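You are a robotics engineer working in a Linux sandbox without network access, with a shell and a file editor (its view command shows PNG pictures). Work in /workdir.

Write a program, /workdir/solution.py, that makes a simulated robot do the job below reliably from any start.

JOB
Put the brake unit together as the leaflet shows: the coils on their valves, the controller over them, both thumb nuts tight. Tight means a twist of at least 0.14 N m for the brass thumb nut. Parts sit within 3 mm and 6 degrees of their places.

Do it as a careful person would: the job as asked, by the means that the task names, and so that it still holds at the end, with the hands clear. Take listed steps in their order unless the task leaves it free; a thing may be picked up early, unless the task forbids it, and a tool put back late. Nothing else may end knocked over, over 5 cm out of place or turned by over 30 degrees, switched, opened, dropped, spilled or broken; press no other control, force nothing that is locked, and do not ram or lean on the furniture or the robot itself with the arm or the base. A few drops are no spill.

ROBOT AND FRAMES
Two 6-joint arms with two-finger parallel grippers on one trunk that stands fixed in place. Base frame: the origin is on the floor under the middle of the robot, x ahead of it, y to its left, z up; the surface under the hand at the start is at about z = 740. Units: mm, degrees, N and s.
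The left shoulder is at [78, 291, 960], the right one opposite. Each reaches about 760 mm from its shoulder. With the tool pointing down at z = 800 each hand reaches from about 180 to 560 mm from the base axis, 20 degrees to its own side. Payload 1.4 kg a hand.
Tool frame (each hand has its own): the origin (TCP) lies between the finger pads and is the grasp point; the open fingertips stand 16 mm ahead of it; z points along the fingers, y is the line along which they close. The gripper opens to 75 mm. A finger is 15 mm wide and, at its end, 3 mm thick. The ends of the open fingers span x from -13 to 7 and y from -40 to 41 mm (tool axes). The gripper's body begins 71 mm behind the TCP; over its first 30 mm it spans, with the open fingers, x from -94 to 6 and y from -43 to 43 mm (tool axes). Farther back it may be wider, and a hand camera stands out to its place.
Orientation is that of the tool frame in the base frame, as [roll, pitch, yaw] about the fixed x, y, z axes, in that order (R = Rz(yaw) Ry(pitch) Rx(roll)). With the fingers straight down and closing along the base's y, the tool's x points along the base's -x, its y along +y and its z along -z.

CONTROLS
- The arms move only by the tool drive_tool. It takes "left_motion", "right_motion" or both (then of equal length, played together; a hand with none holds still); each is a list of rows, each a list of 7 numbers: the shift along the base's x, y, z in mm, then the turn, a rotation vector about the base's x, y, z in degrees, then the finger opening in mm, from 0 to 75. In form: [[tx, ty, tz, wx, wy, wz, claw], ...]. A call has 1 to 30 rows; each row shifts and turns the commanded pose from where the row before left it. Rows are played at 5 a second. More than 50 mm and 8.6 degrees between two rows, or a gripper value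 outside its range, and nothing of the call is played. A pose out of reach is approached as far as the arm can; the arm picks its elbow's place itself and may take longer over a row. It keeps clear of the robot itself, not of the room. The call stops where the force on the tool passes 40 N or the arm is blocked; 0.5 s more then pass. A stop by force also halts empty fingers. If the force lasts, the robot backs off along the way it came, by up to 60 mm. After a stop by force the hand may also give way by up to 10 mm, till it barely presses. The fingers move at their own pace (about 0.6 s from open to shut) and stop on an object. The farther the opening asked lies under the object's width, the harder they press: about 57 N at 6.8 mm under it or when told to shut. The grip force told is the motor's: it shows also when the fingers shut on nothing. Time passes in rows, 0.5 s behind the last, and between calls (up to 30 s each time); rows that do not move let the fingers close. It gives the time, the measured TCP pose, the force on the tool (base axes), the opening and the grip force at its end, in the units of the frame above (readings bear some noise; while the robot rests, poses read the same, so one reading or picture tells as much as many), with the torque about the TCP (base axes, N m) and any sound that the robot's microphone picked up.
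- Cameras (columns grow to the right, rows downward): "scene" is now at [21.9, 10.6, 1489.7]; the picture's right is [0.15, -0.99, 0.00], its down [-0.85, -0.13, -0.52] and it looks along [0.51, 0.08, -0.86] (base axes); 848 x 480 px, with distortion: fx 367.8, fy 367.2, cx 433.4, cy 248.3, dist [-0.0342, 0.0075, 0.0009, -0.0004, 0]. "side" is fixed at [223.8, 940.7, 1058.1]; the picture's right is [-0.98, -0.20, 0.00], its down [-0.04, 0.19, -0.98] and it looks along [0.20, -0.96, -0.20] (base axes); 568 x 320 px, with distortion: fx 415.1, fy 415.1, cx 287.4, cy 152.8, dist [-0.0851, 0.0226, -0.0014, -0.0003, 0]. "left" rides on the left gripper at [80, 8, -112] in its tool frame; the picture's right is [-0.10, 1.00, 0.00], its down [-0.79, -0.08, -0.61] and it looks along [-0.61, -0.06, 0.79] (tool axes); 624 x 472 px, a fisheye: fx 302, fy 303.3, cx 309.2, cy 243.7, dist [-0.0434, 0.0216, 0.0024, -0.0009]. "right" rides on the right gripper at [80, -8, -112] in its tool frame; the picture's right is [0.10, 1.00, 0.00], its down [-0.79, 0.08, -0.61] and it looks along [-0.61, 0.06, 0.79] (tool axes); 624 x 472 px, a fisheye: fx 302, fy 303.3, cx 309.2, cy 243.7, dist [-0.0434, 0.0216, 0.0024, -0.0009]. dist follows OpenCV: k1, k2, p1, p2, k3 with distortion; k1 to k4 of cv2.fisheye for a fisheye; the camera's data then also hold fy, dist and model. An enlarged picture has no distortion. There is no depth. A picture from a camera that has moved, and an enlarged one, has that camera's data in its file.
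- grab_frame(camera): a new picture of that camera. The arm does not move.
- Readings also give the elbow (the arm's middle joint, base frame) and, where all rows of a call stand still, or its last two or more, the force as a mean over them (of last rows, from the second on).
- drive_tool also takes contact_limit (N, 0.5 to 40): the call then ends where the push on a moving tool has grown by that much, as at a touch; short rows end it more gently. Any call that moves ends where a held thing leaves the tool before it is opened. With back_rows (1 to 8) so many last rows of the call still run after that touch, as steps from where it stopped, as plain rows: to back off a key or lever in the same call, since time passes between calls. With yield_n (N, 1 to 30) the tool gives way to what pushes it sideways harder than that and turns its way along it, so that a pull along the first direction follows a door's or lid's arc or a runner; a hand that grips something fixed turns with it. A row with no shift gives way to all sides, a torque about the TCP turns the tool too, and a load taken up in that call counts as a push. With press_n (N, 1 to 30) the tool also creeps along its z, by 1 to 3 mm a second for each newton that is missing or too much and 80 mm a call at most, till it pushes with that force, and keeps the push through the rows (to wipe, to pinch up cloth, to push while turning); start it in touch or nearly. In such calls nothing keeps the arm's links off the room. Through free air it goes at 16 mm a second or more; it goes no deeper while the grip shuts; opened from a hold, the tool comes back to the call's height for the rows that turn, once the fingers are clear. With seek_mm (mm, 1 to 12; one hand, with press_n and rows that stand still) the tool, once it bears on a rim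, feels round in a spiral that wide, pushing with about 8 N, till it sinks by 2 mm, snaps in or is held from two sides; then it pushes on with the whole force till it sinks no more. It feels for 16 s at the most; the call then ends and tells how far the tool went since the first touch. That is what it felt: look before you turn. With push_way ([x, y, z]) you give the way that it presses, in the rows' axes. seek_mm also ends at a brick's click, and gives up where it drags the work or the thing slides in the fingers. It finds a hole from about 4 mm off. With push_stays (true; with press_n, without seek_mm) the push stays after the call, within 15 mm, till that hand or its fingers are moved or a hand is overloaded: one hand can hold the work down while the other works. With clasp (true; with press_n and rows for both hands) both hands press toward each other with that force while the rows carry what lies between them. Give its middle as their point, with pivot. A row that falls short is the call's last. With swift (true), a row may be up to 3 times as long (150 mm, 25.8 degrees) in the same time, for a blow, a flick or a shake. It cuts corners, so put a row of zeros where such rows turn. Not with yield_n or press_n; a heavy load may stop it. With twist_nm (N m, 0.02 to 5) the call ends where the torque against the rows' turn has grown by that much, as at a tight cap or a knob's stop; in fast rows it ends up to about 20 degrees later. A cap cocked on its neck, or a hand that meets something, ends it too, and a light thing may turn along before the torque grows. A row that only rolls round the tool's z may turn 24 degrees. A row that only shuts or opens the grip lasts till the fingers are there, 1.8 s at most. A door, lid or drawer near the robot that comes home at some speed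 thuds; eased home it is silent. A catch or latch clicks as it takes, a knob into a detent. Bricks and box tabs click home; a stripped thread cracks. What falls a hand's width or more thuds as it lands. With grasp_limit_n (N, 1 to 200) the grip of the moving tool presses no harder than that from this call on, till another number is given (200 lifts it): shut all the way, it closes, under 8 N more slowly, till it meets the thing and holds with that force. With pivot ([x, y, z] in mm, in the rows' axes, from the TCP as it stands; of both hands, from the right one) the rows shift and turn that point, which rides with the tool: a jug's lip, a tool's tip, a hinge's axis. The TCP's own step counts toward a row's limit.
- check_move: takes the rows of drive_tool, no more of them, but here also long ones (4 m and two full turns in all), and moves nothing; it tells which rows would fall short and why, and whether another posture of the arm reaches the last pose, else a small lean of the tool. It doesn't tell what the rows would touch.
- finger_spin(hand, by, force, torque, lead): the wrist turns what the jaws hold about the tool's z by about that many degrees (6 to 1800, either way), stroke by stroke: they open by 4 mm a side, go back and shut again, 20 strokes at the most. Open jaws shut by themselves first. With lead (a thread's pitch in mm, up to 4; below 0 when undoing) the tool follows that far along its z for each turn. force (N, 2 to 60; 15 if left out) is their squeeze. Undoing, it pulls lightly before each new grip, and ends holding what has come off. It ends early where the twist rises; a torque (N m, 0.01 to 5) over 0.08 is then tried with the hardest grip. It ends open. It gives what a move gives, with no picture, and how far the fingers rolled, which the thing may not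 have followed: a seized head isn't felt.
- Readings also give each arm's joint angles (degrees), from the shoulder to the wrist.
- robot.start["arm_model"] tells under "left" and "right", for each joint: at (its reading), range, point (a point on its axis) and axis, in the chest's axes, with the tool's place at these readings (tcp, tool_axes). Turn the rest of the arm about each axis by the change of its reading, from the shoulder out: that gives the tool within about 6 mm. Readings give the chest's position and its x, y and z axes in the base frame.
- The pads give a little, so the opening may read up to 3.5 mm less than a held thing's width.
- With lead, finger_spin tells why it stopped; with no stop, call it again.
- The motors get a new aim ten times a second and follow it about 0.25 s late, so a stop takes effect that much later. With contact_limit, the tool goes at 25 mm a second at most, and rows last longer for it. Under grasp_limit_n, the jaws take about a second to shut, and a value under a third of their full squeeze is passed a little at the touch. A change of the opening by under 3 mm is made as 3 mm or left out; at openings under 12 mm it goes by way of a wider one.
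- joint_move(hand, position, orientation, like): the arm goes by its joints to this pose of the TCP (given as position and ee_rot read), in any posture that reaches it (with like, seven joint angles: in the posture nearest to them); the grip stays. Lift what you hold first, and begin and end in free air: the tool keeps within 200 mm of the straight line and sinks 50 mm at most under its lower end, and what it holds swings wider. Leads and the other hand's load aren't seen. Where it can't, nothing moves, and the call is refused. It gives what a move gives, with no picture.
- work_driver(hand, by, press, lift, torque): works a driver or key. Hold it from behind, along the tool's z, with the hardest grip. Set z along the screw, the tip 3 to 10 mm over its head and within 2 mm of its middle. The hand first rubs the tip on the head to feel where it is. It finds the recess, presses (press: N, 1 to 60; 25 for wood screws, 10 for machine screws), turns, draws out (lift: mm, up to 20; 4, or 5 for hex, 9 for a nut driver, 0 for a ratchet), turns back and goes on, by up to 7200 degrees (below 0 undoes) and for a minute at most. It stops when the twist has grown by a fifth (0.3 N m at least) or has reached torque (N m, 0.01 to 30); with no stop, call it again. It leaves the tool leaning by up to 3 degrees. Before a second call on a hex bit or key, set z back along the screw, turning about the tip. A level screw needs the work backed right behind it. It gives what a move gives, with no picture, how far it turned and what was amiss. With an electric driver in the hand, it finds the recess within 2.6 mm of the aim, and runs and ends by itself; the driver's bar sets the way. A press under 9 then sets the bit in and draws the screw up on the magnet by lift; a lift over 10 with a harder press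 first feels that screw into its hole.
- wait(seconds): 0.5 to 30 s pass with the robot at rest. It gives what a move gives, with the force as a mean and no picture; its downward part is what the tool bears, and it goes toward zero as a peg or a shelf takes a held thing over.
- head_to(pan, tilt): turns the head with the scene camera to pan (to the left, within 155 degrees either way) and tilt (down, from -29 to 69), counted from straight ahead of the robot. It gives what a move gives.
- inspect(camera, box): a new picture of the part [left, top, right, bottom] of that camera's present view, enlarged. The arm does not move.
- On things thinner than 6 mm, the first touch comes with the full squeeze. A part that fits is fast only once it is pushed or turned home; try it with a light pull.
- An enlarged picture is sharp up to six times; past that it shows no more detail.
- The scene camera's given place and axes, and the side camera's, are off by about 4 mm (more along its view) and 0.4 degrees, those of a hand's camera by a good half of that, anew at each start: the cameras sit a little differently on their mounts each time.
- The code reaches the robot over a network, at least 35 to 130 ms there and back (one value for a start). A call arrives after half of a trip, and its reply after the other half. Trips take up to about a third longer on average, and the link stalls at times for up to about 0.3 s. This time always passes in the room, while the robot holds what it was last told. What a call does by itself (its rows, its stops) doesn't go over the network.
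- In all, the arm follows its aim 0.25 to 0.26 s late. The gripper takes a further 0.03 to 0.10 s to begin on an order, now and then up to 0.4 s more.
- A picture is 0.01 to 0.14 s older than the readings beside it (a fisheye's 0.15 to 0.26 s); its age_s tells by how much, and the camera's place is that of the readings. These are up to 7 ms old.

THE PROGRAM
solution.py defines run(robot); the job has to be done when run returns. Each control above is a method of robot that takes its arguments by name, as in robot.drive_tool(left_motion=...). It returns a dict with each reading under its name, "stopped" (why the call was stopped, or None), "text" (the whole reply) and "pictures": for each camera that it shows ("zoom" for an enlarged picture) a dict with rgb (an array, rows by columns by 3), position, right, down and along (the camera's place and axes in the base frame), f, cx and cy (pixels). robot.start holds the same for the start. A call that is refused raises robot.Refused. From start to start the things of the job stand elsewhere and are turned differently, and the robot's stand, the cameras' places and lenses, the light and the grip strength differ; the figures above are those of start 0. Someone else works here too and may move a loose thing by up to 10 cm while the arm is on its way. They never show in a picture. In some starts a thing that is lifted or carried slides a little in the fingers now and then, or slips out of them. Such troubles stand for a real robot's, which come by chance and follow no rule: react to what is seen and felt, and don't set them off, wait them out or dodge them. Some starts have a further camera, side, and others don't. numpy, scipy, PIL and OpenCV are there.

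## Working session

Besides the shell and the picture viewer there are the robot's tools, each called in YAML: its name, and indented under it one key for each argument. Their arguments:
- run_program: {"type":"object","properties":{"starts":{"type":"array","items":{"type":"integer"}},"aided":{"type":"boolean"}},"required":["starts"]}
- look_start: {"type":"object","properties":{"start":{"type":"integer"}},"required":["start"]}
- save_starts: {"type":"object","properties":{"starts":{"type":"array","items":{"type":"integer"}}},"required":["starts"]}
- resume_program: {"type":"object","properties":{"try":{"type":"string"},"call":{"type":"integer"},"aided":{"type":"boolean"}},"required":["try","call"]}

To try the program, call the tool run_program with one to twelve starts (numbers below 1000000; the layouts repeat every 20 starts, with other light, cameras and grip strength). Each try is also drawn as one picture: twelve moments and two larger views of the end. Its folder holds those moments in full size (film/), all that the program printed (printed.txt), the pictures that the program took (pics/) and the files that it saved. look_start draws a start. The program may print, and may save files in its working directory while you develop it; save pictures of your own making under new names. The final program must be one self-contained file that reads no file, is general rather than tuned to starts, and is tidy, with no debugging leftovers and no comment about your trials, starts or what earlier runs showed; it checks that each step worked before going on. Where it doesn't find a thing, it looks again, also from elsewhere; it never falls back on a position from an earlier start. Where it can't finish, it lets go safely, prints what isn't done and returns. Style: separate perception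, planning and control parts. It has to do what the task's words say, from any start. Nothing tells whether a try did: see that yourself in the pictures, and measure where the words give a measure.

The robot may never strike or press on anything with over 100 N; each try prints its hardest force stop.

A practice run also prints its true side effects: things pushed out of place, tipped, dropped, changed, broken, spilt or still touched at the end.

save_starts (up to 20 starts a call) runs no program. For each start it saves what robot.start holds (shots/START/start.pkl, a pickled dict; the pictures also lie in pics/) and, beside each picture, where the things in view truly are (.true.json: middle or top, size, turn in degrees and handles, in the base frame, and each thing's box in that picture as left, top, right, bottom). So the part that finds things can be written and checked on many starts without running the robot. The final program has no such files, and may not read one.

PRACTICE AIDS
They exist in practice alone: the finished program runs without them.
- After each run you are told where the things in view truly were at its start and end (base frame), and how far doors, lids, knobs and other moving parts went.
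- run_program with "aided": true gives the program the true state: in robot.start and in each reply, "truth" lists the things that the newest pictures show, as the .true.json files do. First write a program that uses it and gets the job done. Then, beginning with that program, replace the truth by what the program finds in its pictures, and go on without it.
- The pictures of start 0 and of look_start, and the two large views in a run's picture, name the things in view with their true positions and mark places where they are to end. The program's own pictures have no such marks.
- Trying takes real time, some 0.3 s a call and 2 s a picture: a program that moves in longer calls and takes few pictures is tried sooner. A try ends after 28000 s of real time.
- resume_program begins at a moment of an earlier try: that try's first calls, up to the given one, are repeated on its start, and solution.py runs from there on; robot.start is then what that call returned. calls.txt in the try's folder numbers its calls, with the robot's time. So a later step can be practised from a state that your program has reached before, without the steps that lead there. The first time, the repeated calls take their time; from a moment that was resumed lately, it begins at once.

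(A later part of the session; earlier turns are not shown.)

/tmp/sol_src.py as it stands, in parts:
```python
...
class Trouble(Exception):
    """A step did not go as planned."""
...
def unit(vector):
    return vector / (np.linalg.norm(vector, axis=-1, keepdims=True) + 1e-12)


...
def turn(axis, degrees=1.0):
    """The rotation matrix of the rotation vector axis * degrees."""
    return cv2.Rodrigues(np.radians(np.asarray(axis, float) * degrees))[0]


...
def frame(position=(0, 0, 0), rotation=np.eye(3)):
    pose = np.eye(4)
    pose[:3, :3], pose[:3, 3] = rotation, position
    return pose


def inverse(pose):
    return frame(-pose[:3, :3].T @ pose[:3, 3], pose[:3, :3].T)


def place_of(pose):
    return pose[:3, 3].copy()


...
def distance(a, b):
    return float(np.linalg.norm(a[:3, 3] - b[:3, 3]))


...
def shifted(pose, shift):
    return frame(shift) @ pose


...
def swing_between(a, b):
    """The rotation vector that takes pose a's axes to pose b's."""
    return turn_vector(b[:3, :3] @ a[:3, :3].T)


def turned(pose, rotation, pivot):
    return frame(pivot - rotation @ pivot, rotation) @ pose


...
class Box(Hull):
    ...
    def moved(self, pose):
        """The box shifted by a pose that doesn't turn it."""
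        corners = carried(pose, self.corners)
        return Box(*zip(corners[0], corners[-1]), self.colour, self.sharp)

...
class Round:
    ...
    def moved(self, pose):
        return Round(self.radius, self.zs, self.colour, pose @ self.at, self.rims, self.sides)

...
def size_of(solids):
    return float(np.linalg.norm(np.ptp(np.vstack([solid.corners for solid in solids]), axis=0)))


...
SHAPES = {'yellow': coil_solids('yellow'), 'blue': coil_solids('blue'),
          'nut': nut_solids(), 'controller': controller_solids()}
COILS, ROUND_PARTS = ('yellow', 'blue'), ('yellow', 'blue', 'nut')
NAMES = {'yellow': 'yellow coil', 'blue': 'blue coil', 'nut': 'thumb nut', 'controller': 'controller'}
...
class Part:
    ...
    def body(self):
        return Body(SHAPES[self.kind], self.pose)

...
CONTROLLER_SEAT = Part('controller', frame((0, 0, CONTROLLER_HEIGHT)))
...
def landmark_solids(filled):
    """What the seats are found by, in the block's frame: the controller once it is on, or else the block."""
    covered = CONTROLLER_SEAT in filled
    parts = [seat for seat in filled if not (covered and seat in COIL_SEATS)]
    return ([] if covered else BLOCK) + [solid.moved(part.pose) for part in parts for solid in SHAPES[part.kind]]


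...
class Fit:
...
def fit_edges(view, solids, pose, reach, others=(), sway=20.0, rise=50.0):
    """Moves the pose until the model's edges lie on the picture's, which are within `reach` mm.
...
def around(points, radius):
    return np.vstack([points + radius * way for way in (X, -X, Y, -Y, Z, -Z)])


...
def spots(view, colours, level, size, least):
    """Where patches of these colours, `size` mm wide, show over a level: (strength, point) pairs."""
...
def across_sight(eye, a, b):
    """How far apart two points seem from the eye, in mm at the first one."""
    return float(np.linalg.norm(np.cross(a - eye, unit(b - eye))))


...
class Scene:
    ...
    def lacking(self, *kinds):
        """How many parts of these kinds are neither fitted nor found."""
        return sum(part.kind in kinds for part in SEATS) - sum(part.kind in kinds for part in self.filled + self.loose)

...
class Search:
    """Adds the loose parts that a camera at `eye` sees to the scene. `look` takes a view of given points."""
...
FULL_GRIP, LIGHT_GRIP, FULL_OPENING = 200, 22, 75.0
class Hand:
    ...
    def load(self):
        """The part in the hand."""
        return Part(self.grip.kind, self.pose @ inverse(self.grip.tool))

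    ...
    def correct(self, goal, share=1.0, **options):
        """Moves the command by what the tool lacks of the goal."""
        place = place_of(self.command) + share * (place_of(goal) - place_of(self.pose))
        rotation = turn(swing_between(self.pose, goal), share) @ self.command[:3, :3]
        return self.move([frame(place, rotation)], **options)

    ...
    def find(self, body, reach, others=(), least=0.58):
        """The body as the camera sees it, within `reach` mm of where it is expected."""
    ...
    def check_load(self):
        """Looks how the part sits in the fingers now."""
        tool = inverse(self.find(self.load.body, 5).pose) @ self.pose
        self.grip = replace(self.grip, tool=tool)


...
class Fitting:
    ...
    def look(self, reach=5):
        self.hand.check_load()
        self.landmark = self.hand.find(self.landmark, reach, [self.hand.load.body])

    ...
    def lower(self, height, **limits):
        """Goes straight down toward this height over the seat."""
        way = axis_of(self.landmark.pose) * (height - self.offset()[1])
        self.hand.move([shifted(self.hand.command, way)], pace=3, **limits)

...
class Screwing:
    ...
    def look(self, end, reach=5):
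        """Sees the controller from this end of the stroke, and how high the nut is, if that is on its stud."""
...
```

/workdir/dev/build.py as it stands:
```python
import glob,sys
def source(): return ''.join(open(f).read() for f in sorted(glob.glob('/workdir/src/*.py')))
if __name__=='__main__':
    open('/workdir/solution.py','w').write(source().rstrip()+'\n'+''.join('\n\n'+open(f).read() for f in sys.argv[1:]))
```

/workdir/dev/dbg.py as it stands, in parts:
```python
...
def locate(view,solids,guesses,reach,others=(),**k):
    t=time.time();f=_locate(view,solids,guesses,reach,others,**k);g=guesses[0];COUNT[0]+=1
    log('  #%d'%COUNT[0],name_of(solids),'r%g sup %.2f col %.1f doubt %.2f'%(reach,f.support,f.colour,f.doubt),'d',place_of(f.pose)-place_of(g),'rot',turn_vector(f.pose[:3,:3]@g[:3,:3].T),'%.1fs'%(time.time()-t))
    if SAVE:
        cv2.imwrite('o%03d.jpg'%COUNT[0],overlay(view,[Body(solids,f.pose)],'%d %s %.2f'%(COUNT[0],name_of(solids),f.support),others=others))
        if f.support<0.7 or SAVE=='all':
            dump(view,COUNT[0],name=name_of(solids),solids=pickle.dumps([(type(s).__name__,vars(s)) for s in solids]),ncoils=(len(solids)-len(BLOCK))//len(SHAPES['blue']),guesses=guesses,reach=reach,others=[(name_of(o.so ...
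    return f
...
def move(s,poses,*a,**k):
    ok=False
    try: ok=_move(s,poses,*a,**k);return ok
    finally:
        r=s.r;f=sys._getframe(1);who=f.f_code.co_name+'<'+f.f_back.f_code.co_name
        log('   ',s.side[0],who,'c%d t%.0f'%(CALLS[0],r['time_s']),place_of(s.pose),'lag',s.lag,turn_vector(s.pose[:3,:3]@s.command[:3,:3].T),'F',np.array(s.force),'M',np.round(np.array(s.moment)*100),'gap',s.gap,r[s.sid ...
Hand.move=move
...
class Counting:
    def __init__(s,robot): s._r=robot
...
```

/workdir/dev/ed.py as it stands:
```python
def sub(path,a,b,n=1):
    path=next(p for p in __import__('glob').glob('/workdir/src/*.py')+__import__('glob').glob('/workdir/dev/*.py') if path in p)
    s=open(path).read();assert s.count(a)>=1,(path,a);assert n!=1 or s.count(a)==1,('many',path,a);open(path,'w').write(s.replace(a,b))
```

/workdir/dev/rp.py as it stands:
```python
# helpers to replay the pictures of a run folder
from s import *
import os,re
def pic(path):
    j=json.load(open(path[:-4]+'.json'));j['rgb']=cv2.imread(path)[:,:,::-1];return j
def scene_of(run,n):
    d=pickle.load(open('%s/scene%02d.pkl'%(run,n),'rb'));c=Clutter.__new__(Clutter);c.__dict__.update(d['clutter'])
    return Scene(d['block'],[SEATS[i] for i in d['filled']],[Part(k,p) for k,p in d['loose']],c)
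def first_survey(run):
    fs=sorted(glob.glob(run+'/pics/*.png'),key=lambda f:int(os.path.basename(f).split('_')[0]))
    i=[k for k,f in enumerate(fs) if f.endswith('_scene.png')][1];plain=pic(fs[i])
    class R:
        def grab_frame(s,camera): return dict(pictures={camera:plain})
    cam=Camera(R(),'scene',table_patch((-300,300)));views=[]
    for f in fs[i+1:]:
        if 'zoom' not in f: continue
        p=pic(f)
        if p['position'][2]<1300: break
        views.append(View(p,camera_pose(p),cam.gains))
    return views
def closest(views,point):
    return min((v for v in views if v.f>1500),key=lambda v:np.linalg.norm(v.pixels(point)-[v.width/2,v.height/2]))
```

View /workdir/view/a.png

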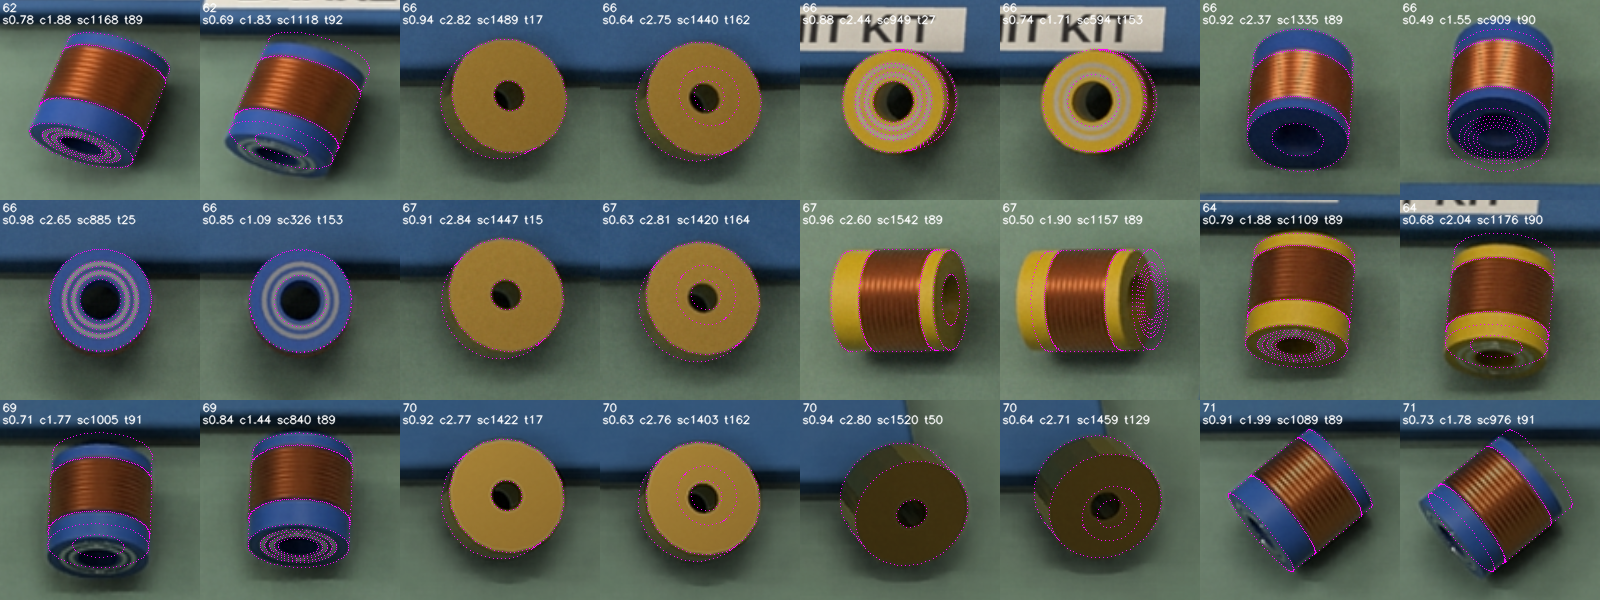

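```bash
cd /workdir; sed -n 253,292p runs/021_start71/log.txt | cut -c1-210; echo; sed -n 52,64p runs/021_start64/log.txt | cut -c1-200; echo; sed -n 178,188p runs/021_start65/log.txt | cut -c1-200; echo; sed -n 646,648p runs/021_start72/log.txt | cut -c1-300;  cat runs/02[01]*/log.txt runs/019*/log.txt | grep -E '^  #' | awk '$5>=0.68{print $2,$7}' | sort -k2 -n | head -20 | tr '\n' ';'
```

```text
== PLAN 7s cost 14.9 blue left tilt -48 w 22 [372.4 163.3 751.9] 90 -> [285.  105.  754.6] 18 RELAY
    l travel<take c277 t291 [365.7 168.9 809.8] lag [ 0.1 -1.3 -2. ] [0.2 0.  0.1] F [0.9 0.7 1.7] M [ 4.  3. -3.] gap 40.5 0.1 
  #69 blue r28 sup 0.90 col 1.1 doubt 0.15 d [ 7.8  1.7 -2.8] rot [ 0.  0. -0.] 0.7s
    l correct<take c279 t293 [372.2 172.2 790.3] lag [-1.1 -1.1 -2.6] [0.  0.1 0.3] F [-1.2 -1.2  1.4] M [-2. 14.  7.] gap 40.5 0.1 
    l correct<reach c280 t294 [374.2 171.6 774.2] lag [-0.2 -1.4 -2.4] [-0.1  0.1  0.4] F [-0.9 -1.2  0.9] M [2. 6. 5.] gap 40.5 0.0 
  #70 blue r6 sup 0.90 col 1.0 doubt 0.08 d [-0.6 -0.6 -0.8] rot [-0.  -0.   0.1] 0.6s
    l correct<reach c282 t296 [372.7 172.2 757.9] lag [-0.3 -0.5 -0.6] [-0.3 -0.   0.4] F [-2.7  1.8  6.9] M [ 8. -8.  8.] gap 40.5 0.0 
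    l correct<reach c283 t297 [372.5 170.8 757.6] lag [-0.6 -1.2  0.4] [-0.3 -0.1  0.1] F [-7.6  4.6 12.4] M [  8. -23.  14.] gap 40.3 0.0 
    l correct<reach c284 t298 [372.7 170.7 757.1] lag [-0.5 -1.7  0.9] [-0.3 -0.1 -0. ] F [-12.6   7.6  21.2] M [ 21. -45.  18.] gap 40.1 0.2 
  #71 blue r6 sup 0.88 col -0.4 doubt 0.08 d [-0.6 -1.6 -1.2] rot [ 0.1  0.1 -0. ] 0.6s
    l correct<reach c286 t300 [372.6 170.9 756.8] lag [-0.1 -0.4  2.7] [-0.3 -0.2 -0.2] F [-13.9  10.   29.6] M [ 32. -46.  32.] gap 39.9 0.0 
    l correct<reach c287 t300 [372.7 170.5 757.9] lag [0. 0. 0.] [0. 0. 0.] F [-4.8  3.2  9.1] M [ 14. -14.  10.] gap 40.3 0.1 NOT OK stopped in row 2 (left hand): the force on the tool passed its limit at 44 N
    l correct<reach c288 t302 [372.8 170.2 757.1] lag [0.5 0.3 1.2] [-0.1 -0.   0.3] F [-13.6   9.3  26.3] M [ 27. -41.  27.] gap 40.1 0.1 
    l correct<reach c289 t303 [372.8 170.3 756.8] lag [0.9 0.8 2.4] [-0.3 -0.1  0.5] F [-15.1   9.   29.4] M [ 35. -46.  37.] gap 39.9 0.0 
    l close<take c290 t304 [376.  172.5 755.6] lag [0. 0. 0.] [0. 0. 0.] F [-1.1  2.2  3.5] M [3. 0. 1.] gap 24.1 0.1 NOT OK stopped in row 1 (left hand): the force on the tool passed its limit at 40 N (the rea
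    l withdraw<take c291 t305 [374.1 172.2 775.9] lag [-1.9 -0.3 -1.7] [ 0.1  0.2 -0.2] F [ 0.6  0.  -2.4] M [-2. -4. -2.] gap 20.5 19.5 
    l withdraw<take c292 t306 [374.1 172.3 800.2] lag [-1.9 -0.2 -1.4] [ 0.1  0.2 -0.2] F [ 0.3 -0.2 -3.1] M [-3. -2.  1.] gap 20.5 19.0 
  #72 blue r5 sup 0.94 col -0.0 doubt 0.08 d [-1.3  0.7  0.2] rot [0.2 0.2 0.1] 0.7s
     held at [-1.1 -0.4 11.3] axis [ 42.4  -0.1 -38.6]
    l travel<set_down c294 t312 [290.  104.8 805.3] lag [ 0.3 -0.6  0.4] [-0.4 -0.1 -0.2] F [-2.5  0.2  1.2] M [-2.  1.  1.] gap 20.5 19.0 
  #73 blue r5 sup 0.95 col 2.0 doubt 0.08 d [ 0.4 -0.  -0.3] rot [-0.1  0.  -0. ] 0.8s
     held at [-1.6 -0.4 11.4] axis [ 42.4   0.  -38.6]
    l correct<set_down c296 t314 [289.1 104.6 791.3] lag [ 0.2 -1.4  0.5] [-0.7 -0.2 -0.2] F [-2.3  1.9  0.9] M [-3.  4. -5.] gap 20.5 19.2 
    l set_down<transfer c297 t315 [289.1 104.9 788.1] lag [ 0.2 -1.1  1.3] [-0.6 -0.1 -0.2] F [-2.4  0.7  1.6] M [-4.  4. -1.] gap 20.5 18.9 
    l set_down<transfer c298 t316 [289.2 104.5 784.1] lag [ 0.3 -1.5  1.3] [-0.6 -0.2 -0.2] F [-0.1  0.4  0.9] M [ 2.  5. -1.] gap 20.5 19.0 
    l set_down<transfer c299 t317 [288.7 105.3 779.8] lag [-0.2 -0.7  1. ] [-0.6 -0.2 -0.1] F [-0.5 -0.1  1.4] M [-2.  5.  0.] gap 20.5 19.9 
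    l set_down<transfer c300 t318 [288.6 104.8 776.2] lag [-0.3 -1.2  1.4] [-0.6 -0.2 -0.2] F [0.1 0.  1.2] M [ 1.  0. -2.] gap 20.5 18.9 
    l set_down<transfer c301 t319 [288.9 105.4 771.6] lag [-0.  -0.6  0.8] [-0.6 -0.2 -0.1] F [-0.2  0.1  1.2] M [-1.  6.  0.] gap 20.5 19.2 
    l set_down<transfer c302 t320 [288.5 105.  767.8] lag [-0.4 -1.   1. ] [-0.5 -0.1 -0.3] F [-0.7  0.4  0.2] M [ 0.  8. -1.] gap 20.5 19.3 
    l set_down<transfer c303 t321 [288.6 104.8 763.1] lag [-0.3 -1.2  0.3] [-0.6 -0.2 -0.2] F [-0.7 -0.1  1.9] M [-3.  2.  1.] gap 20.5 19.4 
    l set_down<transfer c304 t322 [289.2 104.3 760.1] lag [ 0.3 -1.7  1.3] [-0.6 -0.3 -0.2] F [-2.2  2.2  1.2] M [ 1.  0. -2.] gap 20.5 18.9 
    l set_down<transfer c305 t323 [289.7 104.2 758.8] lag [ 0.8 -1.8  4. ] [-0.7 -0.4 -0.2] F [-2.6  1.1  4.9] M [-1. -8. -3.] gap 20.5 18.8 
    l set_down<transfer c306 t324 [290.4 104.4 758.2] lag [ 1.5 -1.6  7.4] [-0.6 -0.2 -0.1] F [-2.1  1.6  8.3] M [-4. -8. -1.] gap 20.5 19.0 
    l set_down<transfer c307 t325 [290.1 104.1 759.1] lag [ 1.2 -1.9  2.2] [-0.7 -0.4 -0.1] F [ 3.2 -1.5  4.9] M [ -4. -20.  -3.] gap 20.5 19.7 
    l release<set_down c308 t327 [290.6 103.7 759.6] lag [ 1.7 -2.3  2.7] [-0.8 -0.5 -0.1] F [ 0.5  0.1 -0.1] M [ 2.  2. -3.] gap 39.5 0.1 
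    l withdraw<set_down c309 t328 [289.5 105.1 776.5] lag [ 0.6 -0.9 -2.4] [-0.6  0.  -0. ] F [ 1.2 -1.8 -0.8] M [-2. -1. -1.] gap 39.5 0.0 
    l withdraw<set_down c310 t330 [289.2 105.5 811.8] lag [ 0.3 -0.5 -3.1] [-0.3  0.1 -0.2] F [ 0.1 -1.7 -1.3] M [-4. -4. -1.] gap 39.5 0.1 
    l travel<step c311 t334 [250.7 459.8 979.2] lag [ 0.7 -0.2 -0.8] [-0.4 -0.2  0.3] F [-0.8  0.1 -1.3] M [-2.  1.  2.] gap 39.5 0.2 
== SURVEY 7 c322 20s (real 429) filled [0, 1, 2, 3, 4] lacking [0, 0, 0, 0] block [494.2  54.1 794.7] c[565 -99 780]/0 n[ 320 -212  747]/0 n[ 479 -206  754]/1 b[288  99 751]/1
== PLAN 1s cost 0.1 blue left tilt 12 w 22 [288.3  99.5 751.8] 1 -> [474.1  84.1 805.7] 0 SEAT

    r withdraw<fit_part c62 t68 [514.  -37.7 844. ] lag [-0.1 -0.2 -3.7] [-0.1  0.2 -0.2] F [ 1.1 -0.3 -0.9] M [ 2. -2.  2.] gap 30.0 0.1 
    r withdraw<fit_part c63 t69 [514.4 -37.7 867.9] lag [ 0.3 -0.2 -3.8] [-0.1  0.2 -0.2] F [-0.4  0.2 -1.1] M [ 0. -1.  4.] gap 30.0 0.1 
    r travel<step c64 t73 [ 250.4 -398.9  979.6] lag [ 0.4  1.1 -0.4] [ 0.1 -0.1 -0.3] F [ 0.5 -0.4  0.9] M [ 1. -1. -3.] gap 30.0 0.0 
== SURVEY 2 c79 25s (real 128) filled [0] lacking [0, 0, 0, 0] block [493.7 -40.7 794.1] c[ 551 -207  779]/0 n[ 343 -238  747]/1 y[372 141 751]/90 n[ 418 -299  754]/1 y[505  90 758]/1 b[442 226 758]/1
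== PLAN 1s cost 1.1 yellow right tilt 30 w 22 [505.2  90.7 758.3] 1 -> [513.5 -70.8 805.1] 0 SEAT
    r travel<take c80 t86 [500.3  85.1 845.8] lag [-0.1 -0.8  0.4] [-0.3  0.1  0. ] F [-3.5 -3.5 -0.3] M [-5. -4. -3.] gap 40.0 0.1 
  #15 yellow r28 sup 0.87 col 2.6 doubt 0.17 d [2.  6.5 1.6] rot [0.1 1.4 0. ] 0.8s
    r correct<take c82 t88 [502.6  91.2 804.8] lag [-0.2 -1.9  0.1] [-0.3 -0.  -0.1] F [-5.9 -3.7 -0.1] M [-6.  2.  1.] gap 40.0 0.1 
    r correct<reach c83 t89 [503.   93.3 789.9] lag [ 0.1 -1.   1.8] [-0.3 -0.2 -0.3] F [-1.8 -2.2  1.3] M [-6.  5.  1.] gap 40.0 0.2 
  #16 yellow r6 sup 0.08 col -3.0 doubt 1.18 d [-3.4 12.1 14.1] rot [-6.3  4.4 -0.1] 2.2s
  #17 yellow r16 sup 0.15 col -3.0 doubt 0.41 d [20.3 -1.8 11.2] rot [ 9.8 -0.5  0.1] 1.5s
!! Trying again: the right hand does not see what it came for.
    r release<let_go c85 t92 [503.   93.3 789.7] lag [ 0.1 -1.   1.6] [-0.3 -0.2 -0.3] F [-2.1 -1.5  1.1] M [-3.  0.  0.] gap 40.0 0.1 

    l travel<step c198 t206 [250.8 459.1 979.7] lag [ 0.8 -0.9 -0.3] [ 0.1 -0.3  0.1] F [-0.5 -0.3 -0.7] M [-3. -2.  3.] gap 29.9 0.0 
== SURVEY 5 c210 21s (real 298) filled [0, 1, 2, 3] lacking [0, 0, 0, 0] block [486.5   7.4 799.8] c[ 591 -138  785]/0 n[ 303 -229  752]/0 n[ 472 -174  759]/0 b[650 142 756]/0 b[404  74 763]/0
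== PLAN 3s cost 0.4 blue right tilt 18 w 22 [404.1  74.4 763.8] 0 -> [466.5 -22.6 810.8] 0 SEAT
    r travel<take c211 t217 [398.7  74.8 841.6] lag [-0.8  0.3  1.3] [0.1 0.3 0.3] F [-1.1 -0.3  1. ] M [-3.  2. -2.] gap 40.0 0.1 
  #50 blue r28 sup 0.91 col 2.6 doubt 0.23 d [10.6  9.1 -0.9] rot [-0.6 -1.5  0. ] 0.7s
    r correct<take c213 t219 [409.9  83.  808.1] lag [-0.8 -0.4  0.1] [-0.1  0.4  0.1] F [-1.3 -2.3  0.5] M [0. 5. 0.] gap 40.0 0.1 
    r correct<reach c214 t220 [410.4  84.3 793.5] lag [-0.2  0.1  1.4] [-0.1  0.4 -0. ] F [ 0.5 -0.6  1.4] M [-2.  4.  5.] gap 40.0 0.1 
  #51 blue r6 sup 0.15 col -2.7 doubt 0.34 d [ 5.  -6.1  3.3] rot [-1.8  2.9 -0.1] 3.2s
  #52 blue r16 sup 0.24 col -2.7 doubt 3.97 d [ 56.4 -24.6  -7. ] rot [-17.5  14.7  -3.9] 2.4s
!! Trying again: the right hand does not see what it came for.
    r release<let_go c216 t223 [410.3  84.2 793.3] lag [-0.3  0.   1.2] [-0.2  0.4 -0.1] F [-0.5 -0.6  1.3] M [-3.  3.  3.] gap 40.0 0.1 

    l release<stroke c652 t1049 [577.2 115.8 846.8] lag [0. 0. 0.] [0. 0. 0.] F [-2.5  0.7  0.2] M [2. 3. 3.] gap 43.0 0.1 NOT OK time_s: 1049.0
left_position: [577.2, 115.8, 846.8]
left_ee_rot: [-177.0, 31.1, 141.3]
blue -1.0;blue -1.0;nut -1.0;blue -0.7;nut -0.6;blue -0.5;blue -0.4;nut -0.4;nut -0.4;blue -0.2;blue -0.1;nut -0.1;blue -0.0;blue 0.1;blue 0.3;nut 0.3;nut 0.4;blue 0.6;yellow 0.6;block 0.8;
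```

```bash
cd /workdir; cp -r src /tmp/src_021; cat dev/ed.py; cd dev; python3 - <<'EOF'
from ed import sub
# own-axis neighbours
sub('30_vision', """    return [shifted(turned(pose, turn(swing), place_of(pose)), sight * step)
            for swing""", """    return [shifted(pose @ frame(rotation=turn(swing)), sight * step)
            for swing""")
sub('10_geometry', """def turned(pose, rotation, pivot):
    return frame(pivot - rotation @ pivot, rotation) @ pose


""", "")
sub('30_vision', """    return Fit(pose, support, colour, score, doubt)""", """    return Fit(pose, support if colour > -2 else 0.0, colour, score, doubt)""")
sub('20_kit', """    def on(self, block):
        return Part(self.kind, block @ self.pose)
""", """    @property
    def flipped(self):
        \"\"\"A round part end for end, with its winding or its rim where it was.\"\"\"
        return Part(self.kind, self.pose @ frame((0, 0, 4 if self.kind == 'nut' else -3), turn(X, 180)))

    def on(self, block):
        return Part(self.kind, block @ self.pose)
""")
sub('45_survey', """def best_part(view, kinds, rotations, point, reach, ground, level):""", """def refined(view, part, ground):
    \"\"\"The fit of a part whose pose is roughly known.\"\"\"
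    spans, rise = ((2, 1.2), 2) if part.kind in ROUND_PARTS else ((4, 2.5), 8)
    fit = Fit(part.pose)
    for span in spans:
        fit = fit_edges(view, SHAPES[part.kind], fit.pose, span, ground, rise=rise)
    return fit


def best_part(view, kinds, rotations, point, reach, ground, level):""")
sub('45_survey', """    best = (0.0, None)
    for _, kind, pose in (entry for entry in found if entry[0] > max(0.6 * top, 30)):
        for span in (4, 2.5) if kind == 'controller' else (2, 1.2):
            fit = fit_edges(view, SHAPES[kind], pose, span, ground, rise=8 if kind == 'controller' else 2)
            pose = fit.pose
        if fit.support > 0.58 and fit.colour > 0.8:
            best = max(best, (fit.support + fit.score / top, Part(kind, pose)), key=lambda entry: entry[0])
    return best[1]
""", """
    def rated(part):
        fit = refined(view, part, ground)
        merit = fit.support + 0.4 * fit.score / top if fit.support > 0.58 and fit.colour > 0.8 else 0.0
        return merit, Part(part.kind, fit.pose)
    merit, best = max((rated(Part(kind, pose)) for score, kind, pose in found if score > max(0.6 * top, 30)),
                      key=itemgetter(0), default=(0.0, None))
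    if best and best.kind in ROUND_PARTS:
        merit, best = max((merit, best), rated(best.flipped), key=itemgetter(0))
    return best if merit else None
""")
sub('10_geometry', "from itertools import product\n", "from itertools import product\nfrom operator import itemgetter\n")
sub('45_survey', """    def __init__(self, scene, eye, look, known=()):
        self.scene, self.eye, self.look, self.known = scene, eye, look, known

    def examine(self, kinds, point, size):
        \"\"\"Adds the part that shows at the point, as it was known before if it hasn't moved.\"\"\"
""", """    def __init__(self, scene, eye, look):
        self.scene, self.eye, self.look = scene, eye, look

    def confirm(self, part):
        \"\"\"Adds a part that was seen before, if it is still there.\"\"\"
        view = self.look(around(place_of(part.pose), 0.8 * size_of(SHAPES[part.kind])))
        fit = fit_edges(view, SHAPES[part.kind], part.pose, 3, self.scene.ground, rise=0.5)
        if fit.support > 0.62 and fit.colour > 0.8 and distance(fit.pose, part.pose) < 4:
            self.scene.loose.append(Part(part.kind, fit.pose))

    def examine(self, kinds, point, size):
        \"\"\"Adds the part that shows at the point, if there is one.\"\"\"
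""")
sub('45_survey', """        for part in self.known:
            if part.kind in kinds and across_sight(self.eye, point, place_of(part.pose)) < size:
                fit = fit_edges(view, SHAPES[part.kind], part.pose, 2, scene.ground, rise=0.5)
                if fit.support > 0.5 and distance(fit.pose, part.pose) < 2:
                    scene.loose.append(part)
                    return
""", "")
sub('45_survey', """        search = Search(scene, place_of(self.camera.pose), self.camera.view, self.scene.loose)
""", """        search = Search(scene, place_of(self.camera.pose), self.camera.view)
        for part in self.scene.loose:
            if scene.lacking(part.kind):
                search.confirm(part)
""")
sub('45_survey', """        solids, block = landmark_solids(filled), self.scene.block
        if block is not None:
            fit = fit_edges(self.camera.view(around(place_of(block), 110)), solids, block, 2, rise=0.5)
            if fit.support > 0.45 and distance(fit.pose, block) < 2:
                return block
""", """        solids, block = landmark_solids(filled), self.scene.block
        if block is not None:
            view = self.camera.view(around(place_of(block), 110))
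            for shape in (solids, landmark_solids([CONTROLLER_SEAT])):
                fit = fit_edges(view, shape, block, 2, rise=0.5)
                if fit.support > 0.45 and distance(fit.pose, block) < 2.8:
                    return block
""")
sub('45_survey', """        for _, plugs in spots(view, ['red'], level - 17, 30, -0.9):""", """        for _, plugs in spots(view, ['red'], level - 17, 30, -0.9)[:None if block is None else 1]:""")
# hand
sub('70_hand', """        for _ in range(3):
            if distance(self.pose, goal) > tolerance:
                self.correct(goal, 0.7, pace=pace, rest=1)
""", """        for _ in range(3):
            lack = place_of(goal) - place_of(self.pose)
            if np.linalg.norm(lack) > tolerance and unit(lack) @ self.force > -HINDRANCE:
                self.correct(goal, 0.7, pace=pace, rest=1)
""")
sub('70_hand', """FULL_GRIP, LIGHT_GRIP, FULL_OPENING = 200, 22, 75.0
""", """FULL_GRIP, LIGHT_GRIP, FULL_OPENING = 200, 22, 75.0
HINDRANCE = 11.0  # a force against a move that is more than the joints' friction
""")
sub('70_hand', """    def find(self, body, reach, others=(), least=0.58):
        \"\"\"The body as the camera sees it, within `reach` mm of where it is expected.\"\"\"
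""", """    def find(self, body, reach, others=(), rivals=()):
        \"\"\"The body as the camera sees it, within `reach` mm of its expected pose or of a rival one.\"\"\"
""")
sub('70_hand', "fit = locate(view, body.solids, [body.pose], reach, others)", "fit = locate(view, body.solids, [body.pose, *rivals], reach, others)")
sub('70_hand', "if fit.support < least:", "if fit.support < 0.58:")
sub('70_hand', """    def check_load(self):
        \"\"\"Looks how the part sits in the fingers now.\"\"\"
        tool = inverse(self.find(self.load.body, 5).pose) @ self.pose""", """    def check_load(self, others=()):
        \"\"\"Looks how the part sits in the fingers now.\"\"\"
        tool = inverse(self.find(self.load.body, 5, others).pose) @ self.pose""")
sub('80_skills', """    seen = hand.find(Part(grip.kind, plan.start).body, 28)
    if np.linalg.norm(swing_between(seen.pose, plan.start)) > 18:
        raise Trouble(f'the {NAMES[grip.kind]} has been moved')
""", """    part = Part(grip.kind, plan.start)
    seen = hand.find(part.body, 28, rivals=[part.flipped.pose] if part.kind in ROUND_PARTS else [])
    if np.linalg.norm(swing_between(seen.pose, plan.start)) > 18:
        plan.part.pose = frame(place_of(plan.start), seen.pose[:3, :3])
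        raise Trouble(f'the {NAMES[grip.kind]} does not lie as it seemed to')
""")
sub('80_skills', """            self.lower(entry - 11)
            self.hand.check_load()""", """            self.lower(entry - 11)
            self.hand.check_load([self.landmark])""")
sub('80_skills', """    def look(self, reach=5):
        self.hand.check_load()
""", """    def look(self, reach=5):
        self.hand.check_load([self.landmark])
""")
EOF
cd ..; sed -i "s/r\['text'\]\[:300\]/r['text'][-400:].replace('\\\\n',' | ')/" dev/dbg.py; grep -c "\-400" dev/dbg.py; time python3 dev/t_survey.py
```

```text
def sub(path,a,b,n=1):
    path=next(p for p in __import__('glob').glob('/workdir/src/*.py')+__import__('glob').glob('/workdir/dev/*.py') if path in p)
    s=open(path).read();assert s.count(a)>=1,(path,a);assert n!=1 or s.count(a)==1,('many',path,a);open(path,'w').write(s.replace(a,b))
1
41 29s 19 pics; block [1.82 1.74 4.59] 0.1 filled 0 lacking [0, 0, 0, 0]
42 14s 17 pics; block [ 6.68 -3.08 -6.31] -0.0 filled 0 lacking [0, 0, 0, 0]
     controller [592.0, -51.0, 772.0] [ 6.01 -3.03 -6.65] tilt 0/0 -58/-58
     yellow [459.0, 451.0, 751.0] [ 6.11 -3.67 -6.16] tilt 1/0 -90/150
     blue [581.0, 230.0, 759.0] [ 6.73 -2.75 -7.24] tilt 0/0 -90/-116
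     yellow [514.0, 414.0, 751.0] [ 6.26 -3.39 -6.13] tilt 1/0 -90/18
     yellow [613.0, 276.0, 759.0] [ 6.6  -2.77 -7.19] tilt 1/0 -90/81
     blue [471.0, 211.0, 759.0] [ 6.55 -2.71 -7.24] tilt 0/0 -90/6
43 22s 18 pics; block [ 0.25 -3.25 -3.44] -0.1 filled 0 lacking [0, 0, 0, 0]
44 23s 18 pics; block [2.99 8.8  3.83] 0.3 filled 0 lacking [0, 0, 0, 0]
     controller [553.0, -206.0, 772.0] [3.38 9.46 3.67] tilt 0/0 40/40
     nut [345.0, -238.0, 747.0] [3.7  8.68 3.92] tilt 1/0 -90/-110
     nut [421.0, -299.0, 755.0] [3.95 9.1  2.86] tilt 0/0 -90/105
     yellow [505.0, 91.0, 759.0] [2.41 9.17 3.03] tilt 1/0 -90/117
     blue [584.0, 130.0, 759.0] [2.7  9.62 3.04] tilt 1/0 -90/178
     blue [442.0, 227.0, 759.0] [1.6  8.58 2.97] tilt 1/0 -90/-13
     blue [552.0, 230.0, 759.0] [2.12 9.5  2.99] tilt 1/0 -90/-107
45 15s 17 pics; block [-12.22   5.27   0.22] 0.1 filled 0 lacking [0, 0, 0, 0]
     controller [599.0, -136.0, 772.0] [-13.23   5.42   0.32] tilt 1/0 -172/-172
     nut [311.0, -226.0, 747.0] [-12.42   3.69   0.23] tilt 0/0 -89/-85
     nut [480.0, -171.0, 755.0] [-12.29   4.8   -0.76] tilt 0/0 -90/-167
     yellow [383.0, 143.0, 751.0] [-13.43   5.16   0.29] tilt 0/0 -90/6
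     yellow [533.0, 124.0, 759.0] [-13.28   5.38  -0.73] tilt 0/0 -90/-161
     yellow [486.0, 347.0, 751.0] [-14.74   4.61   0.27] tilt 0/0 -90/14
     blue [430.0, 201.0, 759.0] [-13.02   5.47  -0.75] tilt 0/0 -90/125
     blue [412.0, 77.0, 759.0] [-12.59   5.31  -0.74] tilt 0/0 -90/-88
     blue [660.0, 146.0, 751.0] [-14.75   5.08   0.28] tilt 0/0 -90/126
46 36s 20 pics; block [2.98 4.96 1.14] -0.4 filled 0 lacking [0, 0, 0, 0]
47 14s 17 pics; block [ 1.85 -5.2  10.49] -0.2 filled 0 lacking [0, 0, 0, 0]
     controller [507.0, -170.0, 772.0] [ 1.1  -5.37 10.33] tilt 0/0 -211/149
     nut [269.0, -180.0, 747.0] [ 0.28 -4.16 10.53] tilt 0/0 -89/-148
     yellow [446.0, 318.0, 750.0] [ 1.05 -6.67 11.64] tilt 90/90 -83/-179
     nut [386.0, -152.0, 749.0] [ 0.43 -5.1  10.02] tilt 16/15 -90/-8
     yellow [549.0, 339.0, 751.0] [ 2.13 -6.14 10.65] tilt 1/0 -90/54
     yellow [571.0, 201.0, 759.0] [ 2.15 -5.76  9.65] tilt 1/0 -90/-164
     blue [511.0, 237.0, 759.0] [ 2.31 -5.57  9.6 ] tilt 1/0 -90/-90
     blue [663.0, -53.0, 751.0] [ 1.31 -5.78 10.56] tilt 0/0 -90/152
     blue [326.0, 76.0, 751.0] [ 0.93 -4.74 10.56] tilt 0/0 -90/145
48 29s 19 pics; block [489.91   8.12 786.89] 0.1 filled 0 lacking [0, 0, 0, 0]
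     controller [625.0, -165.0, 772.0] [-5.51 -1.83 -6.98] tilt 7/6 -183/177
     yellow [446.0, 134.0, 759.0] [-4.89 -2.02 -8.04] tilt 0/0 -90/41
     nut [464.0, -188.0, 755.0] [-3.8  -2.55 -8.09] tilt 0/0 -89/-118
     yellow [512.0, -96.0, 759.0] [-4.2  -2.29 -8.  ] tilt 1/0 -90/104
     yellow [466.0, 268.0, 759.0] [-5.4  -2.28 -8.05] tilt 0/0 -90/140
     blue [550.0, 269.0, 759.0] [-5.44 -2.25 -8.04] tilt 0/0 -90/70
     blue [667.0, 189.0, 751.0] [-6.69 -2.49 -7.02] tilt 0/0 -90/-168
     blue [513.0, 338.0, 751.0] [-6.49 -3.27 -7.05] tilt 0/0 -90/71
49 15s 17 pics; block [-0.24  5.81  3.86] -0.1 filled 0 lacking [0, 0, 0, 0]
50 15s 17 pics; block [ 0.64 -1.68  7.79] 0.3 filled 0 lacking [0, 0, 0, 0]
real	3m34.540s
user	3m51.826s
sys	0m1.830s
```

```bash
cd /workdir; python3 dev/build.py dev/dbg.py
```

```text
(no output)
```

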